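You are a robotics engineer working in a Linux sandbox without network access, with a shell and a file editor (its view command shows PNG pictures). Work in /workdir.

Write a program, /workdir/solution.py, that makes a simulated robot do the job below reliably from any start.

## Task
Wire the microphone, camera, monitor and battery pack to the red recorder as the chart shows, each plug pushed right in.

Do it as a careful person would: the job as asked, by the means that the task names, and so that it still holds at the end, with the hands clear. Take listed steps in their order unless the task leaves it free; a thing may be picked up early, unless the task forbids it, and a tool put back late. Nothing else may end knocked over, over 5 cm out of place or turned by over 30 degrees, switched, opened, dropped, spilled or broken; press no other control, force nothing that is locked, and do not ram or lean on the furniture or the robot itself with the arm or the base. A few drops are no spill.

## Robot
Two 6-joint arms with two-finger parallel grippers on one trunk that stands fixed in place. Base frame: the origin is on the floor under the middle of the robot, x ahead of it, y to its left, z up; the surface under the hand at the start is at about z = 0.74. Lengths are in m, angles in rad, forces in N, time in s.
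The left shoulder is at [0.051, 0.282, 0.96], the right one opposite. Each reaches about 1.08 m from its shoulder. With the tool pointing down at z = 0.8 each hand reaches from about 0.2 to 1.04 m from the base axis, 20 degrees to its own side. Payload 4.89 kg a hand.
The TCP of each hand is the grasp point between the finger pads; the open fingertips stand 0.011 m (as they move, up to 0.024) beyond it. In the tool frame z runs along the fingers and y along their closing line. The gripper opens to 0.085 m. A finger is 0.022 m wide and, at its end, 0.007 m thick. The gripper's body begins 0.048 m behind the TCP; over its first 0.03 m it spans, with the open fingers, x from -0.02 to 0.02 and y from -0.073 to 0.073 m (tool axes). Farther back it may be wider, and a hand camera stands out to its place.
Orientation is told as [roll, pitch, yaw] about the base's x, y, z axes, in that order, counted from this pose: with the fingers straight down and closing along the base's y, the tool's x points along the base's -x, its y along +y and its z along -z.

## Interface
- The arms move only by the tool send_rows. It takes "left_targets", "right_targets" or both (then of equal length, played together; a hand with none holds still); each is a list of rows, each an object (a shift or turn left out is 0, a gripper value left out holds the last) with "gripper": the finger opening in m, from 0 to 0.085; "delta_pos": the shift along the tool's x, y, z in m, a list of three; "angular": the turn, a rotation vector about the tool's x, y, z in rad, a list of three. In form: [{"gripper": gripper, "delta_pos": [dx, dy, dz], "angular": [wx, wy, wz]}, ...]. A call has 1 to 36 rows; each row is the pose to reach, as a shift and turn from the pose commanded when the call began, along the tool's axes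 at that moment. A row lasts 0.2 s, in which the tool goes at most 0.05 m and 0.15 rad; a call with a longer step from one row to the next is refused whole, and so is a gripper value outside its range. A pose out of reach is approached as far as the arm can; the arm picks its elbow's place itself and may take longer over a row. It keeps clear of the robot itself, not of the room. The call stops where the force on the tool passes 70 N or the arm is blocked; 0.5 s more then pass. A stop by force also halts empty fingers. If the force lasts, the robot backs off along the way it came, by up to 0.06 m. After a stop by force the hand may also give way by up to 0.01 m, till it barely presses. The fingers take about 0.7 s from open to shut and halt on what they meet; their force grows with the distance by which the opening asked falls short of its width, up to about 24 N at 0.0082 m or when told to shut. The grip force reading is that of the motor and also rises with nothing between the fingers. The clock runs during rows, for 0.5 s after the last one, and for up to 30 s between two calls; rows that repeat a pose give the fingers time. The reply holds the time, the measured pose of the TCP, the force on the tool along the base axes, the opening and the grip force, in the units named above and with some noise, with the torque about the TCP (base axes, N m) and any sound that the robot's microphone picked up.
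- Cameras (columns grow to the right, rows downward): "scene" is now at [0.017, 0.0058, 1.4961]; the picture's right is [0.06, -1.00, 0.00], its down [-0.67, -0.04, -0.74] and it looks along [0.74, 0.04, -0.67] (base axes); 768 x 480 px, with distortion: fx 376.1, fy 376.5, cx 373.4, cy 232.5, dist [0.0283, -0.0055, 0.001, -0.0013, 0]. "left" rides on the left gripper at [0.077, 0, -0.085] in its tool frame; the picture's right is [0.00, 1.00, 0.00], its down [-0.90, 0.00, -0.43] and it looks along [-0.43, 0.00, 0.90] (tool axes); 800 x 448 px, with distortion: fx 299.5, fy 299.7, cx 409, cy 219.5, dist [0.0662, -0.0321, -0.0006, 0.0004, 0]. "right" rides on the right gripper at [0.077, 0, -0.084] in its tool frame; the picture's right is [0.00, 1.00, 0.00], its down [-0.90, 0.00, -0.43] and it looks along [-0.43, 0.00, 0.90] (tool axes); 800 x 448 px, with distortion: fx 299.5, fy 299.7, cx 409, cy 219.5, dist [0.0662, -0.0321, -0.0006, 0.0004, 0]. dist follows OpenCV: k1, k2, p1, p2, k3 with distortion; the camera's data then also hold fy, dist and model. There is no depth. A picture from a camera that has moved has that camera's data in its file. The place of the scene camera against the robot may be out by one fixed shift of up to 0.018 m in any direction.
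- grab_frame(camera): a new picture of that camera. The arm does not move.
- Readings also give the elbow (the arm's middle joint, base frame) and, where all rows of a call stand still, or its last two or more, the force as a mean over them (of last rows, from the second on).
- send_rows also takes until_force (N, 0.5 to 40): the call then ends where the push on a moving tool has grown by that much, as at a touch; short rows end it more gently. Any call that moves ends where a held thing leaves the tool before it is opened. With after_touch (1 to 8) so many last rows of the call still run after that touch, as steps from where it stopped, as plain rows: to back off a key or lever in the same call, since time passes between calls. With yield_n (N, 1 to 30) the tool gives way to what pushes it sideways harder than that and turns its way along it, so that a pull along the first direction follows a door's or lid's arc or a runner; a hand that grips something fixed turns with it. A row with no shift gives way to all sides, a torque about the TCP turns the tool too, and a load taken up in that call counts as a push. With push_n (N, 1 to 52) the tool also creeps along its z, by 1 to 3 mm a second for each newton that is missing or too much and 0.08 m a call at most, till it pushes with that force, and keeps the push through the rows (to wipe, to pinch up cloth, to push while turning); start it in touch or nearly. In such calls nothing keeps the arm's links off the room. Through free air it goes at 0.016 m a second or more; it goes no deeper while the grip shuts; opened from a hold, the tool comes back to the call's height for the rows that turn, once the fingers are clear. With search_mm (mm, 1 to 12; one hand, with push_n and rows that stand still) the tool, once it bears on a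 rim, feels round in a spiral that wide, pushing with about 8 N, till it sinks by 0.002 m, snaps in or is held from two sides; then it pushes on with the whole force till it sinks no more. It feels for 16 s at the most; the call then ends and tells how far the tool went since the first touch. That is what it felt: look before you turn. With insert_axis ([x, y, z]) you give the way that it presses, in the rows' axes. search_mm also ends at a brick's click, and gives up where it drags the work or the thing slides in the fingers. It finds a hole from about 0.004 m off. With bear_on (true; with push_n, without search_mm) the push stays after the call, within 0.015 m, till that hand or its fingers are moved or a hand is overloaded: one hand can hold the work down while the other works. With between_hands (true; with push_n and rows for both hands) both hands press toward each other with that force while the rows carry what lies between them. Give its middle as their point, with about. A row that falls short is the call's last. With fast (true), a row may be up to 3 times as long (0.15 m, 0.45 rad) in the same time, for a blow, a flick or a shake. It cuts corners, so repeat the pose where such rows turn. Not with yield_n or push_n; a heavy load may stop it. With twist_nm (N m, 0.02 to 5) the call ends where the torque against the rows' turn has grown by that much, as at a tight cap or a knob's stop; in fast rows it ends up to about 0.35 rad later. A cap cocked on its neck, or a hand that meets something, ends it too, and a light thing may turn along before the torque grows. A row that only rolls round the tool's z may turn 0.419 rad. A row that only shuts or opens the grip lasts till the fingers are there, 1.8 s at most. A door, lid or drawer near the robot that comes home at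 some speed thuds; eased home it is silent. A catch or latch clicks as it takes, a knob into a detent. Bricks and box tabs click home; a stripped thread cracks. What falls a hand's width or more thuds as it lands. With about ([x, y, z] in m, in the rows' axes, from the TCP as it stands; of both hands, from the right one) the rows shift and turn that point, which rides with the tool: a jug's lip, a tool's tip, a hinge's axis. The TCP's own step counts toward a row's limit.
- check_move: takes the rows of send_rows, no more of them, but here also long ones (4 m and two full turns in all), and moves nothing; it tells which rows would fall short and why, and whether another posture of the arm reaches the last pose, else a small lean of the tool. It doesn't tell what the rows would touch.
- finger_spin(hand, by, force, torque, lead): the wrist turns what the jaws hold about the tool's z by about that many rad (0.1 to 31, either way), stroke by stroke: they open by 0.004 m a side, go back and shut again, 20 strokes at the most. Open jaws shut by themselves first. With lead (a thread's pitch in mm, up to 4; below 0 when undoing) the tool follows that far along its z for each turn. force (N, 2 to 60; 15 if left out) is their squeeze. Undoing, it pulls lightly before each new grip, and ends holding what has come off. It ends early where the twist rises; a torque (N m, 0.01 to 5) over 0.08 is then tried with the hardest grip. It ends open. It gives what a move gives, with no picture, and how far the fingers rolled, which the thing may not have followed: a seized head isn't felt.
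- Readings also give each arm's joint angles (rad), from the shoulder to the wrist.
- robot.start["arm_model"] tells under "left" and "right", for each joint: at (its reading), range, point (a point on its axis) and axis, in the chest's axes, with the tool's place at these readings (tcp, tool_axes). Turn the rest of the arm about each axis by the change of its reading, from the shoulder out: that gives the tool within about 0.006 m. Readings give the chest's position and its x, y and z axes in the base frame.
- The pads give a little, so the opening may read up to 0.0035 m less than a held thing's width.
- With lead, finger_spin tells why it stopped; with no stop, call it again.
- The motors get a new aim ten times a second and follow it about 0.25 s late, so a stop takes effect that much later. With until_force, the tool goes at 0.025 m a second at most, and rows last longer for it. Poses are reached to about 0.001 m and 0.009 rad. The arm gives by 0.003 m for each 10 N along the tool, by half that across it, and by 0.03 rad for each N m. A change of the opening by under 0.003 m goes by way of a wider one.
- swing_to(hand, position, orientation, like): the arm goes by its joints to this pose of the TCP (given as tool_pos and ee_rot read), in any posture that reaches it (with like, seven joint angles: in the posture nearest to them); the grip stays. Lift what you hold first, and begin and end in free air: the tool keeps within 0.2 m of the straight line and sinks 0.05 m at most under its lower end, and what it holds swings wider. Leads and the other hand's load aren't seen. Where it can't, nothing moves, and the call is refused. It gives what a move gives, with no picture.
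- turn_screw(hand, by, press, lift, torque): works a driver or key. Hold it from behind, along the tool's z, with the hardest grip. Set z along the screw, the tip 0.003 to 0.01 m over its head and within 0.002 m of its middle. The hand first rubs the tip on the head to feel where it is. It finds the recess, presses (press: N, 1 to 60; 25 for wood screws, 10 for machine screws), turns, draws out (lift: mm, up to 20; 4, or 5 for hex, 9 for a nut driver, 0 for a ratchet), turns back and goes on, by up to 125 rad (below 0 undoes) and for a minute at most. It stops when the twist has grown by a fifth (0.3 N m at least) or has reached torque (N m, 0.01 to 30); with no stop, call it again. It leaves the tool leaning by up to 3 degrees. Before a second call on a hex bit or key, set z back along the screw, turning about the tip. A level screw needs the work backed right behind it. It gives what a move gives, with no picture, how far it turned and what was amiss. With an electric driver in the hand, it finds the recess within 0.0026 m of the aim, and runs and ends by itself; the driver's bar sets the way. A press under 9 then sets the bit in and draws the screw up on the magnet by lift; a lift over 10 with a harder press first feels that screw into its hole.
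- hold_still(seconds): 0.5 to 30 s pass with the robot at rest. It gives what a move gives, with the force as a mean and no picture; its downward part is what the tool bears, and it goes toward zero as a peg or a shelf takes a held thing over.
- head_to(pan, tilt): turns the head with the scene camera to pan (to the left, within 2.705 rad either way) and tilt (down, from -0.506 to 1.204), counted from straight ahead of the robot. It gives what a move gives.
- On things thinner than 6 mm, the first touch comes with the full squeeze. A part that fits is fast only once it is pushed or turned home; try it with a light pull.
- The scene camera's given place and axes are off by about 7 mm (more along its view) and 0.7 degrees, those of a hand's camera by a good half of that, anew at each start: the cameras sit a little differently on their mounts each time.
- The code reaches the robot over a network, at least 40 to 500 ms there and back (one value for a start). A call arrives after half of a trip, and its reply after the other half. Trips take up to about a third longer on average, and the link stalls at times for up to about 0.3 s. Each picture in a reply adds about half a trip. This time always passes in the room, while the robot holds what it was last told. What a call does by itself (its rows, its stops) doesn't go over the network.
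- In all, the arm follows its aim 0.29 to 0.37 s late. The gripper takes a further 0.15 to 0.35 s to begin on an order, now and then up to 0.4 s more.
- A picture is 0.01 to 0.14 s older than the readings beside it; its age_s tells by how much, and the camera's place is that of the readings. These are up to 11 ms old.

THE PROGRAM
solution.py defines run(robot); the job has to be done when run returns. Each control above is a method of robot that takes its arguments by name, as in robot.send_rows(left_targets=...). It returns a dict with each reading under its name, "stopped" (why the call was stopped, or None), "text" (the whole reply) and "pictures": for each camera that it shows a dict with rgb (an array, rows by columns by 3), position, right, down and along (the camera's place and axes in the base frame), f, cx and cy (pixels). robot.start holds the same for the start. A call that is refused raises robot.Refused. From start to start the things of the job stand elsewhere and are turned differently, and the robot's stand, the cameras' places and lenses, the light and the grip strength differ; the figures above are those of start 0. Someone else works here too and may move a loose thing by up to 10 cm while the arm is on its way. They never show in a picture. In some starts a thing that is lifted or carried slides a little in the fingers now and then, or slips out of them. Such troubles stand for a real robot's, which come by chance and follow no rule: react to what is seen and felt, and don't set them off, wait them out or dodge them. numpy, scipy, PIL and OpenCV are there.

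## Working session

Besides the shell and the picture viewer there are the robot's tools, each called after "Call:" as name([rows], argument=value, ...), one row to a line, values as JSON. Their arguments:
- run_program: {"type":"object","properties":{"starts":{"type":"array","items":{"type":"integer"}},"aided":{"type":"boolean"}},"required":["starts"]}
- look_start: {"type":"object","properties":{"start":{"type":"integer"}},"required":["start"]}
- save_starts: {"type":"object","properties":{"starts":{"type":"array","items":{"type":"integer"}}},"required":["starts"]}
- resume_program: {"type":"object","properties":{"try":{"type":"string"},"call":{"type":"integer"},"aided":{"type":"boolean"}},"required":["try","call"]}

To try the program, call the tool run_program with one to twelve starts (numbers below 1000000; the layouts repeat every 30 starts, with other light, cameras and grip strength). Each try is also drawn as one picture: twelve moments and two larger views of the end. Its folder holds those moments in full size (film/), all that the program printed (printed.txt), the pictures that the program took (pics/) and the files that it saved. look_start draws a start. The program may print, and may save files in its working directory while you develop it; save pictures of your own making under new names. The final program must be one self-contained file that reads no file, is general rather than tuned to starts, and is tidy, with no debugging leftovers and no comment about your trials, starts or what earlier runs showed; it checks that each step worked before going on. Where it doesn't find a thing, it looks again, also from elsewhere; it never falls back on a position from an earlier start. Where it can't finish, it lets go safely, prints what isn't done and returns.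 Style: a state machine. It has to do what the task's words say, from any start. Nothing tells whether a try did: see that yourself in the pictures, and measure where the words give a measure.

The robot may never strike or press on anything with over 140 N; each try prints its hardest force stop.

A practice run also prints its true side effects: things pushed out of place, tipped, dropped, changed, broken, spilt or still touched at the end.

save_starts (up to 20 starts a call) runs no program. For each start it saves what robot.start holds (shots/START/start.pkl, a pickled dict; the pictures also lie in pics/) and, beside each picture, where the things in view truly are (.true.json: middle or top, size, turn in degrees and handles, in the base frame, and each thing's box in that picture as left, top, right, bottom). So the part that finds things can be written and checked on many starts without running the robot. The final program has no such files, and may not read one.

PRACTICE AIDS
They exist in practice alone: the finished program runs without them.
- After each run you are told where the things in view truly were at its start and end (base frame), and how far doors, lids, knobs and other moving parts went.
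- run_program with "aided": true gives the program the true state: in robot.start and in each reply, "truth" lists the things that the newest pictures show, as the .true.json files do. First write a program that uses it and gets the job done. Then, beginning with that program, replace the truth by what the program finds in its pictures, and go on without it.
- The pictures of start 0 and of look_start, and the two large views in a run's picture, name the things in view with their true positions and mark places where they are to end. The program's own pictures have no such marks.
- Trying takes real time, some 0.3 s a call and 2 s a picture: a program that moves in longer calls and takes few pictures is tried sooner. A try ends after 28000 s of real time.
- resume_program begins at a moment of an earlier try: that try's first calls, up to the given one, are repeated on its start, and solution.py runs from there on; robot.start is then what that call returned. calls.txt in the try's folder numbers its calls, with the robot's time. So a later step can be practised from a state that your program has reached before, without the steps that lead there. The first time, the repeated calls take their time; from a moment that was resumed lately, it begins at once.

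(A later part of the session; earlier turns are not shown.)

```bash
cd /workdir; wc -l src/* dev/dbg.py; cat src/a_head.py src/b_arm.py src/c_route.py
```

```text
  174 src/a_head.py
  114 src/b_arm.py
  147 src/c_route.py
  177 src/d_view.py
  110 src/e1_devices.py
   59 src/e2_room.py
  214 src/e3_leads.py
   96 src/f_robot.py
  116 src/g1_plan.py
  234 src/g2_scene.py
  111 src/g3_snags.py
  414 src/h_job.py
   79 dev/dbg.py
 2045 total
"""Wire the microphone, camera, monitor and battery pack to the red recorder.

The program surveys the table with both hand cameras, then runs a state machine
that takes one plug at a time: look, choose, take, aim, insert, let go, look again.
A lead that is caught under the chart or a device is first drawn out with both hands.
"""
import itertools
from dataclasses import dataclass, field, replace

import cv2
import numpy as np
from scipy import fft
from scipy.ndimage import gaussian_filter, maximum_filter1d
from scipy.optimize import least_squares
from scipy.spatial import cKDTree
from scipy.spatial.transform import Rotation

HANDS = ("left", "right")
SIDE = {"left": 1.0, "right": -1.0}
OTHER = {"left": "right", "right": "left"}
AHEAD, LEFT, UP = np.eye(3)
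TABLE = 0.74


class Trouble(Exception):
    """A step did not go as it should."""


# ------------------------------------------------------------------ the things

@dataclass(frozen=True)
class LeadKind:
    length: float   # of the cable between the plugs
    width: float    # of the plug's body
    tip: float      # length of the metal tip

    @property
    def flat(self):
        return self.width > THICK


THICK, BODY = 0.013, 0.030   # of every plug
CABLE = 0.006
LEADS = {
    "blue": LeadKind(0.40, 0.021, 0.009),
    "yellow": LeadKind(0.47, 0.021, 0.009),
    "white": LeadKind(0.41, 0.013, 0.010),
    "red": LeadKind(0.47, 0.013, 0.014),
}


@dataclass(frozen=True)
class Socket:
    device: str
    label: str
    colour: str
    u: float
    v: float

    def __str__(self):
        return f"{self.colour} plug in {self.device} {self.label}"


# The chart's wiring.
WIRING = {
    "blue": (Socket("recorder", "CAMERA", "blue", -0.023, -0.028),
             Socket("camera", "OUT", "blue", 0.0145, 0.010)),
    "yellow": (Socket("recorder", "SCREEN", "yellow", 0.069, -0.028),
               Socket("monitor", "IN", "yellow", 0.0, -0.036)),
    "white": (Socket("recorder", "POWER", "white", 0.023, -0.028),
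              Socket("battery", "OUT", "white", 0.0, -0.026)),
    "red": (Socket("recorder", "MIC", "red", -0.069, -0.028),
            Socket("microphone", "OUT", "red", 0.0, -0.036)),
}
# The recorder's flat plugs go first, as the hand must lean along its row of sockets
# for them, and the leads in front before those behind, so that none has to cross an arch.
SOCKETS = [WIRING[colour][end] for colour, end in (
    ("blue", 0), ("blue", 1), ("yellow", 0), ("white", 0),
    ("white", 1), ("yellow", 1), ("red", 0), ("red", 1))]

# Each device in its own axes (u along its labels, v away from its front): the
# height of the face with the sockets, and boxes (u0, u1, v0, v1, top) round it.
FACE = {"recorder": 0.0455, "camera": 0.0795, "battery": 0.0615,
        "microphone": 0.0275, "monitor": 0.0275}
SOLIDS = {
    "recorder": [(-0.100, 0.100, -0.052, 0.052, 0.046), (-0.085, 0.085, 0.017, 0.039, 0.055)],
    "camera": [(-0.058, 0.058, -0.055, 0.055, 0.008), (-0.045, 0.043, -0.011, 0.050, 0.082),
               (-0.028, 0.028, -0.056, -0.011, 0.072)],
    "battery": [(-0.040, 0.040, -0.052, 0.052, 0.062)],
    "microphone": [(-0.042, 0.042, -0.055, 0.055, 0.028), (-0.020, 0.020, 0.012, 0.052, 0.161)],
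    "monitor": [(-0.062, 0.062, -0.055, 0.055, 0.028), (-0.062, 0.062, 0.024, 0.057, 0.055),
                (-0.062, 0.062, 0.031, 0.057, 0.080), (-0.062, 0.062, 0.038, 0.057, 0.110)],
}
CHART_WIDTH, CHART_SLOPE, CHART_DEPTH = 0.42, 0.305, 0.195
CHART_LEAN = np.radians(30)


# -------------------------------------------------------------------- geometry

def unit(v):
    v = np.asarray(v, float)
    return v / np.linalg.norm(v, axis=-1, keepdims=True)


def level(v):
    return np.asarray(v) * [1, 1, 0]


def distance(a, b):
    return np.linalg.norm(a - b, axis=-1)


def combinations(*values):
    """Every combination of the values, as one array for each of them."""
    return np.array(list(itertools.product(*values)), float).T


def turn(axis, angle):
    """Rotation matrices about an axis, for one angle or an array of them."""
    return Rotation.from_rotvec(np.asarray(axis) * np.asarray(angle)[..., None]).as_matrix()


def frame(z, x):
    """Axes with the given z and an x as near as can be to the given one."""
    z = unit(z)
    x = unit(x - z * np.sum(x * z, -1, keepdims=True))
    return np.stack([x, np.cross(z, x), z], -1)


def angle_between(a, b):
    """Angle of the rotation that takes axes a to axes b."""
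    return np.arccos(np.clip((np.sum(a * b, (-1, -2)) - 1) / 2, -1, 1))


@dataclass(frozen=True)
class Pose:
    """A place p and axes R; both may be stacks."""
    p: np.ndarray
    R: np.ndarray

    def __getitem__(self, index):
        return Pose(self.p[index], self.R[index])

    def __matmul__(self, other):
        return Pose(self.p + (self.R @ other.p[..., None])[..., 0], self.R @ other.R)

    def inverse(self):
        back = np.swapaxes(self.R, -1, -2)
        return Pose(-(back @ self.p[..., None])[..., 0], back)

    def shifted(self, step):
        p = self.p + step
        return Pose(p, np.broadcast_to(self.R, p.shape + (3,)))

    def points(self, local):
        return self.p[..., None, :] + np.asarray(local) @ np.swapaxes(self.R, -1, -2)

    def local(self, points):
        return (np.asarray(points) - self.p) @ self.R


def stack(poses):
    return Pose(np.concatenate([np.reshape(pose.p, (-1, 3)) for pose in poses]),
                np.concatenate([np.reshape(pose.R, (-1, 3, 3)) for pose in poses]))


def on_table(x, y, yaw):
    return Pose(np.array([x, y, TABLE]), turn(UP, yaw))


def yaw_of(direction):
    return np.arctan2(direction[..., 1], direction[..., 0])


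# ---------------------------------------------------------- the arms as solids

FINGERS_DOWN = np.diag([-1.0, 1.0, -1.0])
ARM_BASE = np.array([0.06, 0.42, 0.96])
UPPER_ARM, FOREARM, WRIST_OFFSET, WRIST_LINK, HAND_LENGTH = 0.425, 0.392, 0.134, 0.1, 0.242
FINGERTIP = 0.0235
ROLL_LIMIT = 2.88


def mirror(hand):
    return np.array([1.0, SIDE[hand], 1.0])


def tilted(hand, p, about_x, about_y, about_z):
    """A tool pose given in degrees for the left hand, mirrored for the right."""
    R = Rotation.from_euler("zxy", [about_z, about_x, about_y], degrees=True).as_matrix()
    m = mirror(hand)
    return Pose(np.asarray(p) * m, R @ FINGERS_DOWN * np.outer(m, m))


class Posture:
    """The arm's links for a stack of tool places and tool directions."""

    def __init__(self, hand, p, z):
        self.m = mirror(hand)
        z = z * self.m
        wrist = p * self.m - HAND_LENGTH * z - ARM_BASE
        radius = np.maximum(np.hypot(wrist[:, 0], wrist[:, 1]), 0.2)
        swing = yaw_of(wrist) + np.arcsin(WRIST_OFFSET / radius)
        self.out = np.column_stack([np.cos(swing), np.sin(swing), 0 * swing])
        self.across = np.cross(UP, self.out)
        self.z, self.wrist = z, wrist
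        self.neutral_x = unit(np.cross(self.across, z))
        self.link = wrist + WRIST_LINK * self.neutral_x
        x, height = np.sum(self.link * self.out, 1), self.link[:, 2]
        self.span = np.hypot(x, height)
        cos_bend = (self.span ** 2 - UPPER_ARM ** 2 - FOREARM ** 2) / (2 * UPPER_ARM * FOREARM)
        bend = np.arccos(np.clip(cos_bend, -1, 1))
        lift = np.arctan2(x, height) - np.arctan2(FOREARM * np.sin(bend),
                                                  UPPER_ARM + FOREARM * np.cos(bend))
        self.elbow = UPPER_ARM * (np.sin(lift)[:, None] * self.out + np.cos(lift)[:, None] * UP)
        # Room, in m, left to the stretched and folded elbow and to the straight wrist.
        self.room = np.minimum.reduce([UPPER_ARM + FOREARM - 0.004 - self.span, self.span - 0.25,
                                       0.2 * (0.92 - np.abs(np.sum(z * self.across, 1)))])

    def roll_of(self, R):
        x = R[..., 0] * self.m
        return np.arctan2(np.sum(x * np.cross(self.z, self.neutral_x), 1),
                          np.sum(x * self.neutral_x, 1))

    def axes_at(self, roll):
        x = (np.cos(roll)[:, None] * self.neutral_x
             + np.sin(roll)[:, None] * np.cross(self.z, self.neutral_x))
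        return frame(self.z * self.m, x * self.m)

    def balls(self):
        """Centres and radii of balls that cover the links up to the wrist."""
        across, link = self.across, self.link
        fore_end = link + 0.127 * across
        balls = [(t * self.elbow - 0.138 * across, 0.065) for t in (0.7, 1.0)]
        balls += [(self.elbow, 0.07)]
        balls += [(self.elbow + t * (fore_end - self.elbow), 0.05) for t in np.linspace(0.2, 1, 7)]
        balls += [(link + t * across, 0.046) for t in (0.15, 0.065, 0.0)]
        balls += [(link + t * self.neutral_x, 0.045) for t in (0.025, -0.05)]
        centres = np.stack([centre for centre, _ in balls], 1)
        return (centres + ARM_BASE) * self.m, np.array([radius for _, radius in balls])


def hand_balls(opening):
    """Balls (x, y, z, radius) that cover the gripper, in tool axes."""
    half = opening / 2
    finger = [(x, half + y, z, r) for x in (-0.006, 0.006)
              for y, z, r in ((0.003, 0.019, 0.005), (0.005, 0.008, 0.007), (0.006, -0.004, 0.007))]
    finger += [(0, 0.6 * half + 0.018, -0.022, 0.016), (0, 0.4 * half + 0.030, -0.046, 0.019),
               (0, 0.048, -0.070, 0.020)]
    body = [(0, 0, -0.062, 0.026), (0, 0, -0.09, 0.038), (-0.036, 0, -0.102, 0.022)]
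    body += [(0, 0, z, 0.043) for z in np.linspace(-0.125, -0.275, 5)]
    camera = [(0.082, 0, -0.100, 0.021), (0.056, 0, -0.114, 0.014)]
    return np.array(finger + [(x, -y, z, r) for x, y, z, r in finger] + body + camera)


def finger_balls(opening):
    return hand_balls(opening)[np.r_[0:6, 9:15]]


def body_balls(opening):
    return np.delete(hand_balls(opening), np.r_[0:6, 9:15], 0)


def plug_balls(kind):
    """Balls that cover a plug, in its axes: z toward the tip, y across its width."""
    side = (kind.width - THICK) / 2
    balls = [(0, y, z, 0.0068) for y in {-side, side} for z in (-0.009, 0, 0.009)]
    return np.array(balls + [(0, 0, BODY / 2 + kind.tip - 0.003, 0.003), (0, 0, -0.021, 0.004)])


def placed(pose, balls):
    return np.column_stack([pose.points(balls[:, :3]), balls[:, 3]])


def arm_balls(hand, poses, tool):
    """Centres and radii of the balls on tool and arm, and the room left to the joints."""
    posture = Posture(hand, poses.p, poses.R[..., 2])
    centres, radii = posture.balls()
    room = np.minimum(posture.room, 0.1 * (ROLL_LIMIT - np.abs(posture.roll_of(poses.R))))
    return (np.concatenate([poses.points(tool[:, :3]), centres], 1),
            np.concatenate([tool[:, 3], radii]), room)


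def arm_at(hand, pose, tool):
    centres, radii, _ = arm_balls(hand, stack([pose]), tool)
    return np.column_stack([centres[0], radii])


# ------------------------------------------------------- obstacles and routes

ROW_SHIFT, ROW_TURN = 0.045, 0.14


def box(pose, low, high):
    low, high = np.array(low, float), np.array(high, float)
    return Pose(pose.points([(low + high) / 2])[0], pose.R), (high - low) / 2


def box_distance(solid, points):
    pose, half = solid
    beyond = np.abs(pose.local(points)) - half
    x, y, z = np.moveaxis(beyond, -1, 0)
    return np.sqrt(np.maximum(beyond, 0) ** 2 @ np.ones(3)) + np.minimum(np.maximum(np.maximum(x, y), z), 0)


def device_boxes(name, pose):
    return [box(pose, (u0, v0, 0), (u1, v1, top)) for u0, u1, v0, v1, top in SOLIDS[name]]


def chart_panel(chart):
    """Axes on the chart's face, at its foot: x to the right, y up the slope, z outward."""
    return chart @ Pose(np.zeros(3), turn(AHEAD, np.pi / 2 - CHART_LEAN))


def chart_boxes(chart):
    half = CHART_WIDTH / 2
    return [box(chart_panel(chart), (-half, 0, -0.06), (half, CHART_SLOPE, 0)),
            box(chart, (-half, 0.11, 0), (half, CHART_DEPTH, 0.19))]


class Obstacles:
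    """The table, hard boxes and balls, and places on cables, which give way."""

    def __init__(self, boxes, balls=(), cables=()):
        self.boxes, self.balls = boxes, np.reshape(balls, (-1, 4))
        self.ball_tree = cKDTree(self.balls[:, :3])
        self.cable_tree = cKDTree(np.reshape(cables, (-1, 3)))

    def clearance(self, centres, radii, table=True):
        """Least distance of each set of balls to anything hard."""
        gap, nearest = self.ball_tree.query(centres, distance_upper_bound=0.22)
        gap -= np.append(self.balls[:, 3], 0)[nearest]
        for solid in self.boxes:
            gap = np.minimum(gap, box_distance(solid, centres))
        if table:
            gap = np.minimum(gap, centres[..., 2] - TABLE)
        return (gap - radii).min(-1)

    def cable_clearance(self, centres, radii):
        gap, _ = self.cable_tree.query(centres, eps=0.05, distance_upper_bound=0.09)
        return (gap - radii).min(-1)


def nearness(gap, scale):
    """A cost that is 1 at a touch and grows e-fold for each scale nearer."""
    return np.exp(np.minimum(-gap / scale, 10))


def pressing(gap, scale):
    """A cost that fades before a touch and grows by 1 for each scale beyond it."""
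    return np.logaddexp(0, -gap / scale)


def to_coordinates(hand, pose):
    """Place, lean from the vertical and wrist roll: straight lines in these suit the arm."""
    one = stack([pose])
    z = pose.R[:, 2]
    lean = z[:2] * np.arccos(np.clip(-z[2], -1, 1)) / max(np.hypot(*z[:2]), 1e-9)
    return np.r_[pose.p, lean, Posture(hand, one.p, one.R[..., 2]).roll_of(one.R)]


def from_coordinates(hand, c):
    lean = np.hypot(c[:, 3], c[:, 4])
    z = np.column_stack([c[:, 3:5] * np.sinc(lean / np.pi)[:, None], -np.cos(lean)])
    return Pose(c[:, :3], Posture(hand, c[:, :3], z).axes_at(c[:, 5]))


def along_corners(corners, steps):
    t = np.linspace(0, 1, steps, endpoint=False)[:, None]
    legs = corners[..., :-1, None, :] + t * np.diff(corners, axis=-2)[..., None, :]
    return np.concatenate([legs.reshape(*corners.shape[:-2], -1, 6), corners[..., -1:, :]], -2)


def rows_between(poses):
    """The share of a row that each step of a path takes."""
    return np.maximum(np.linalg.norm(np.diff(poses.p, axis=-2), axis=-1) / ROW_SHIFT,
                      angle_between(poses.R[..., 1:, :, :], poses.R[..., :-1, :, :]) / ROW_TURN)


def find_route(hand, start, goal, tool, obstacles, rng, tether=None):
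    """A dense path of tool poses that is short and keeps well clear, or None.

    A tether (place, length) keeps the fingertips within a cable's length of a place.
    """
    a, b = to_coordinates(hand, start), to_coordinates(hand, goal)
    centres, radii, room = arm_balls(hand, stack([start, goal]), tool)
    least_gap = min(0.004, obstacles.clearance(centres, radii).min() - 0.001)
    least_room = min(0, room[0] - 0.001)

    def judge(vias, steps):
        ends = np.broadcast_to(a, (len(vias), 1, 6)), np.broadcast_to(b, (len(vias), 1, 6))
        c = along_corners(np.concatenate([ends[0], vias, ends[1]], 1), steps)
        poses = from_coordinates(hand, c.reshape(-1, 6))
        centres, radii, room = arm_balls(hand, poses, tool)
        gap = obstacles.clearance(centres, radii)
        barred = (gap < least_gap) | (room < least_room)
        pain = 40 * nearness(gap, 0.008) + 30 * nearness(room, 0.002) + 200 * barred
        pain += 30 * pressing(obstacles.cable_clearance(centres, radii), 0.01)
        if tether:
            tips = poses.p + FINGERTIP * poses.R[..., 2]
            pain += 3000 * np.maximum(distance(tips, tether[0]) - tether[1], 0)
        shape = c.shape[:2]
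        poses = Pose(poses.p.reshape(*shape, 3), poses.R.reshape(*shape, 3, 3))
        pain = pain.reshape(shape)
        cost = np.sum(rows_between(poses) * (1 + np.maximum(pain[:, 1:], pain[:, :-1])), 1)
        return cost, barred.reshape(shape).any(1), poses

    def ways_out(end, pose, other):
        back, rise, share = rng.uniform(0, (0.14, 0.2, 0.4), (70, 3)).T[..., None] * (
            rng.random((3, 70, 1)) < 0.7)
        return end + np.r_[UP, 0, 0, 0] * rise - np.r_[pose.R[:, 2], 0, 0, 0] * back + share * (other - end)

    spread = np.array([0.04, 0.04, 0.04, 0.2, 0.2, 0.2]) + 0.1 * np.abs(b - a)
    for _ in range(3):
        vias = np.stack([ways_out(a, start, b), ways_out(b, goal, a)], 1)
        for size in (1, 0.8, 0.5, 0.3):
            best = vias[np.argsort(judge(vias, 11)[0])[:6]]
            steps = size * spread * rng.standard_normal((36, 2, 6)) * (rng.random((36, 2, 6)) < 0.5)
            vias = np.concatenate([best, np.tile(best, (6, 1, 1)) + steps])
        cost, barred, paths = judge(vias[np.argsort(judge(vias, 11)[0])[:4]], 60)
        if not barred.all():
            return paths[np.argmin(np.where(barred, np.inf, cost))]
    return None


def straight_path(*corners):
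    """A dense path through poses, straight from each to the next."""
    t = np.linspace(0, 1, 41)
    legs = []
    for a, b in zip(corners, corners[1:]):
        rotation = Rotation.from_matrix(a.R.T @ b.R).as_rotvec()
        legs.append(Pose(a.p + t[:, None] * (b.p - a.p), a.R @ turn(rotation, t)))
    return stack(legs)
```

```bash
cd /workdir; cat src/d_view.py src/e1_devices.py
```

```text
# --------------------------------------------------------------------- pictures

# Outline of one finger in tool axes: its distance from the middle, as a share of
# half the opening plus a constant, and its place along the tool.
FINGER_OUTLINE = np.array([(1, -0.0005, 0.026), (1, 0.0090, 0.026), (1, 0.0160, 0.012),
                           (1, 0.0200, -0.016), (0.7, 0.045, -0.030), (0, 0.085, -0.068),
                           (0, 0.0, -0.068), (0, 0.0, -0.048), (1, -0.0005, -0.030)])


def blur(image, sigma):
    return cv2.GaussianBlur(image, (0, 0), sigma)


def ramp(value, low, high):
    return np.clip((value - low) / (high - low), 0, 1)


def tint(rgb, colour):
    """A measure that is higher on a thing of this colour than round it, by about 1."""
    r, g, b = cv2.split(rgb)
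    if colour == "red":
        return (r - g - np.abs(g - b)) / (r + 25) / 0.27
    if colour == "blue":
        return (b - np.maximum(r, g)) / (b + 25) / 0.22
    if colour == "yellow":
        return (g - b - np.abs(r - g)) / (g + 60) / 0.22
    return np.log(np.minimum(np.minimum(r, g), b) + 10) / 0.2


def lay(image, homography, shape, interpolation):
    """An image's values on a grid, and each cell's depth before the camera."""
    a, b, c = np.float32(homography[2])
    i, j = (np.arange(n, dtype=np.float32) for n in shape)
    return (cv2.warpPerspective(image, homography, shape, flags=interpolation | cv2.WARP_INVERSE_MAP),
            a * i + (b * j + c)[:, None])


class View:
    """A hand camera's picture, undistorted, with the robot's own parts masked."""

    def __init__(self, hand, picture, tool, opening, arms):
        self.hand, self.tool, self.opening, self.arms = hand, tool, opening, arms
        self.K = np.array([[picture["f"], 0, picture["cx"] - 0.5],
                           [0, picture["fy"], picture["cy"] - 0.5], [0, 0, 1]])
        self.size = picture["rgb"].shape[1::-1]
        maps = cv2.initUndistortRectifyMap(self.K, np.array(picture["dist"], float), None, self.K,
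                                           self.size, cv2.CV_32FC1)
        self.raw = cv2.remap(np.asarray(picture["rgb"], np.uint8), *maps, cv2.INTER_CUBIC)
        self.inside = ((np.minimum(*maps) > 2) & (maps[0] < self.size[0] - 3)
                       & (maps[1] < self.size[1] - 3))
        axes = np.column_stack([picture["right"], picture["down"], picture["along"]])
        self.nominal = self.camera = Pose(np.array(picture["position"], float), axes)
        self.rgb = np.float32(self.raw)
        self.mask_robot()

    def calibrate(self, mount):
        self.camera, self.rgb = mount.corrected(self), self.raw / np.float32(mount.balance)
        self.mask_robot()
        return self

    def project(self, points):
        q = self.camera.local(points) @ self.K.T
        return q[..., :2] / np.maximum(q[..., 2:], 1e-3), q[..., 2]

    def rays(self, step):
        """Unit directions through the middles of blocks of step by step pixels."""
        u, v = np.meshgrid(*(np.arange(0, n, step) + (step - 1) / 2 for n in self.size))
        return unit(np.dstack([u, v, np.ones_like(u)]) @ (self.camera.R @ np.linalg.inv(self.K)).T)

    def mask_robot(self):
        offsets, radii = self.arms[:, :3] - self.camera.p, self.arms[:, 3] + 0.006
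        reach = np.sqrt(np.maximum(np.sum(offsets ** 2, 1) - radii ** 2, 1e-4))
        hit = (self.rays(8) @ offsets.T > reach).any(-1).astype(np.uint8)
        hit = cv2.resize(hit, self.size, interpolation=cv2.INTER_NEAREST)
        share, constant, z = FINGER_OUTLINE.T
        for side, x in itertools.product((-1, 1), (-0.011, 0, 0.011)):
            outline = np.column_stack([x + 0 * z, side * (share * self.opening / 2 + constant), z])
            cv2.fillPoly(hit, [np.int32(self.project(self.tool.points(outline))[0].round())], 1)
        self.clear = self.inside & (hit == 0)

    def table_colour(self):
        rays = self.rays(4)
        spots = self.camera.p + rays * (TABLE - self.camera.p[2]) / np.minimum(rays[..., 2:], -1e-3)
        near = np.linalg.norm(spots - [0.85, -0.03, TABLE], axis=-1) < 0.3
        colours = self.raw[::4, ::4][near & self.clear[::4, ::4]].astype(float)
        colours = colours[(colours.min(1) > 0.6 * colours.max(1)) & (colours.max(1) < 250)]
        return colours[colours.sum(1) > np.median(colours.sum(1))]

    def homography(self, plane, pitch):
        """The matrix that takes a grid in a plane's x and y to pixels, times their depth."""
        return self.K @ self.camera.R.T @ np.column_stack([pitch * plane.R[:, :2],
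                                                           plane.p - self.camera.p])

    def on_plane(self, image, plane, pitch, shape):
        """The image laid on a grid in a plane, and how well each cell is seen."""
        homography = self.homography(plane, pitch)
        laid, depth = lay(image, homography, shape, cv2.INTER_LINEAR)
        seen, _ = lay(np.float32(self.clear), homography, shape, cv2.INTER_LINEAR)
        height = max(plane.local(self.camera.p)[2], 1e-6)
        blurring = np.maximum(depth, 1e-3) ** 3 / height / (self.K[0, 0] * 0.001) ** 2
        return laid, np.float32((seen > 0.99) * (depth > 0.02) / (0.5 + blurring) ** 2)


# ------------------------------------------------------------------ calibration

@dataclass
class Mount:
    """How a hand's camera really sits, and its colour cast."""
    shift: np.ndarray
    twist: np.ndarray
    offset: np.ndarray
    balance: np.ndarray = field(default_factory=lambda: np.ones(3))

    def corrected(self, view):
        return Pose(view.nominal.p + view.tool.R @ self.shift + self.offset,
                    view.nominal.R @ Rotation.from_rotvec(self.twist).as_matrix())


class Matches:
    """Features that were recognised in two views."""

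    def __init__(self, views):
        self.views = views
        sift = cv2.SIFT_create(1500, contrastThreshold=0.02, enable_precise_upscale=True)
        rays, looks = [], []
        for view in views:
            grey = cv2.createCLAHE(2.0, (8, 4)).apply(cv2.cvtColor(view.raw, cv2.COLOR_RGB2GRAY))
            points, look = sift.detectAndCompute(grey, view.clear.astype(np.uint8))
            rays.append(np.array([(*point.pt, 1) for point in points]) @ np.linalg.inv(view.K).T)
            looks.append(np.sqrt(look / look.sum(1, keepdims=True)))
        found = [(i, j, rays[i][best.queryIdx], rays[j][best.trainIdx])
                 for i, j in itertools.combinations(range(len(views)), 2)
                 for best, second in cv2.BFMatcher().knnMatch(looks[i], looks[j], k=2)
                 if best.distance < 0.75 * second.distance]
        self.i, self.j, self.a, self.b = (np.array(column) for column in zip(*found))

    def intersect(self, cameras):
        """Each feature's place, and by how many pixels its two rays miss each other."""
        first, second = cameras[self.i], cameras[self.j]
        a, b = (first.R @ self.a[..., None])[..., 0], (second.R @ self.b[..., None])[..., 0]
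        base, normal = second.p - first.p, np.cross(a, b)
        slopes = np.hstack([(np.cross(b, base)[:, None] @ first.R)[:, 0, :2],
                            (np.cross(base, a)[:, None] @ second.R)[:, 0, :2]])
        miss = self.views[0].K[0, 0] * np.sum(normal * base, 1) / np.linalg.norm(slopes, axis=1)
        depth = np.sum(np.cross(base, b) * normal, 1) / np.sum(normal ** 2, 1)
        places = first.p + depth[:, None] * a
        return np.where((depth > 0.15)[:, None], places, np.nan), miss


def find_mounts(views):
    """Calibrate both cameras so that the views agree; also gives the features' places."""
    matches = Matches(views)
    spread = np.repeat([0.005, 0.01, 0.005, 0.01, 0.002], 3)

    def mounts(x):
        return {"left": Mount(x[0:3], x[3:6], -x[12:] / 2),
                "right": Mount(x[6:9], x[9:12], x[12:] / 2)}

    def intersect(x):
        return matches.intersect(stack([mounts(x)[view.hand].corrected(view) for view in views]))

    x = np.zeros(15)
    for tolerance in (12, 3, 1.2):
        places, miss = intersect(x)
        good = (np.abs(miss) < tolerance) & (places[:, 2] > -0.2) & (places[:, 2] < TABLE + 0.23)
        if good.sum() < 80:
            raise Trouble("the survey pictures have too little in common")
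        x = least_squares(lambda x: np.r_[intersect(x)[1][good], 0.3 * x / spread], x,
                          loss="soft_l1", f_scale=0.3, x_scale=spread).x
    result = mounts(x)
    for hand, mount in result.items():
        colours = np.concatenate([view.table_colour() for view in views if view.hand == hand])
        mount.balance = np.median(colours / colours.mean(1, keepdims=True), 0)
    places, miss = intersect(x)
    return result, places[good & (np.abs(miss) < 0.7)]


# ---------------------------------------------------------- finding the devices

# Each face as patches (u0, u1, v0, v1 in mm, shade): first its outline, then its
# labels and other marks.  The sockets are added from the wiring.
PATCHES = {
    "recorder": [(-100, 100, -52, 52, 0), (-44, 44, 16, 41, -0.8), (-39, 40, 25, 32, 0.3),
                 (-78, -60, -9, -2, 0.7), (-40, -5, -8.5, -2.5, 0.7), (8, 39, -8.5, -2.5, 0.7),
                 (52, 87, -8.5, -2.5, 0.7)],
    "camera": [(-45, 44.5, -11, 52, 0), (5, 23, 28.5, 35.5, 0.9), (-35, -25, 32, 42, 0.3)],
    "battery": [(-40, 40, -52, 52, 0), (-9, 9, -7, 0, 0.7), (-20, 20, 26, 34, 0.7)],
    "microphone": [(-42, 42, -55, 55, 0), (-9, 9, -17, -10, 0.9)],
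    "monitor": [(-62, 62, -55, 25, 0), (-5, 5, -17, -9, 0.9)],
}
PAINT = {"recorder": "red", "battery": "blue"}
DEVICE_FIT = 0.18


def face_features(logs, pitch):
    """Small light and dark marks, and the direction of edges, in layers of log colour."""
    grey = sum(logs) / len(logs)
    sharp = max(0.0008 / pitch, 0.5)
    marks = np.tanh((blur(grey, sharp) - blur(grey, 0.005 / pitch)) / 0.2)
    xx = yy = xy = 0
    for layer in logs:
        gx, gy = (cv2.Sobel(blur(layer, sharp), -1, *d, scale=0.001 / pitch / 8)
                  for d in ((1, 0), (0, 1)))
        xx, yy, xy = xx + gx * gx, yy + gy * gy, xy + gx * gy
    strength = xx + yy + len(logs) * 0.04 ** 2
    return [marks, (xx - yy) / strength, 2 * xy / strength]


def face_drawing(name, pitch, cells):
    """A device's face on a grid round its middle, and how far inside it each cell lies."""
    patches = list(PATCHES[name])
    for socket in SOCKETS:
        if socket.device == name:
            u, v = 1000 * socket.u, 1000 * socket.v
            a, b = {"red": (1.7, 1.7), "white": (2.7, 2.7)}.get(socket.colour, (2.3, 6.8))
            patches += [(u - a - 1.5, u + a + 1.5, v - b - 1.5, v + b + 1.5, 0.4),
                        (u - a, u + a, v - b, v + b, -0.8)]
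    v, u = 1000 * pitch * (np.indices((2 * cells + 1,) * 2) - cells)
    depths = [np.min([u - u0, u1 - u, v - v0, v1 - v], 0) for u0, u1, v0, v1, _ in patches]
    shade = np.full(u.shape, 0.7)
    for depth, patch in zip(depths, patches):
        shade += (patch[-1] - shade) * ramp(depth, -600 * pitch, 600 * pitch)
    return np.float32(np.dstack([shade, depths[0]]))


def face_pattern(drawing, angle, pitch):
    """The features and the paint that a face shows when it is turned by an angle."""
    size = drawing.shape[:2]
    matrix = cv2.getRotationMatrix2D((size[0] // 2,) * 2, -np.degrees(angle), 1)
    shade, depth = cv2.split(cv2.warpAffine(drawing, matrix, size, flags=cv2.INTER_CUBIC,
                                            borderMode=cv2.BORDER_REPLICATE))
    marks, *edges = face_features([shade], pitch)
    pattern = np.float32([2 * marks * ramp(depth, 6, 10), *edges, 0.1 * (depth > 0)])
    return pattern / np.sum(pattern ** 2)


def match_device(views, name, guess, reach, turns, pitch):
    """The best pose within a reach (u, v) of a guess, and how well it fits, from 0 to about 1."""
    cells = int((np.abs(PATCHES[name][0]).max() * 0.00115 + 0.025) / pitch)
    steps = np.int32(np.array(reach) / pitch)
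    shape = [fft.next_fast_len(int(2 * (n + cells) + 1), real=True) for n in steps]
    plane = guess @ Pose(np.r_[-pitch * (steps + cells), FACE[name]], np.eye(3))
    total, weights = 0, 1e-3
    for view in views:
        laid, weight = view.on_plane(view.rgb, plane, pitch, shape)
        weight = cv2.erode(weight, np.ones((int(0.004 / pitch) * 2 + 1,) * 2))
        if weight.any():
            paint = (ramp(tint(laid, PAINT[name]), 0.3, 1.2) if name in PAINT
                     else ramp(-laid[..., 1], -110, -70))
            features = np.float32([*face_features(cv2.split(np.log(laid + 8)), pitch), paint])
            total, weights = total + weight * features, weights + weight
    if not np.ndim(total):
        return guess, 0.0
    seen, drawing, scores = fft.rfft2(total / weights), face_drawing(name, pitch, cells), []
    for angle in turns:
        pattern = fft.rfft2(face_pattern(drawing, angle, pitch), shape[::-1])
        match = fft.irfft2(np.sum(seen * pattern.conj(), 0), shape[::-1])
        scores.append(match[:2 * steps[1] + 1, :2 * steps[0] + 1])
    k, j, i = peak(np.array(scores))
    step = Pose(np.r_[pitch * ([i, j] - steps), 0], turn(UP, np.interp(k, range(len(turns)), turns)))
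    return guess @ step, float(np.max(scores))


def peak(scores):
    """Where an array is highest, to a fraction of a cell."""
    best = np.array(np.unravel_index(np.argmax(scores), scores.shape))
    place = best.astype(float)
    for axis, step in enumerate(np.eye(scores.ndim, dtype=int)):
        if 0 < best[axis] < scores.shape[axis] - 1:
            a, b, c = (scores[tuple(best + k * step)] for k in (-1, 0, 1))
            place[axis] += (c - a) / (2 * (2 * b - a - c) + 1e-12)
    return place


def find_device(views, name, guess, reach):
    """Search coarsely within a reach (u, v) of a guess, then settle the pose finely."""
    pose, _ = match_device(views, name, guess, reach, np.linspace(-0.9, 0.9, 37), 0.002)
    return match_device(views, name, pose, (0.005, 0.005), np.linspace(-0.06, 0.06, 9), 0.0006)


def locate(views, name, guess, reach):
    pose, fit = find_device(views, name, guess, reach)
    if fit < DEVICE_FIT:
        raise Trouble(f"the {name} was not found")
    return pose
```

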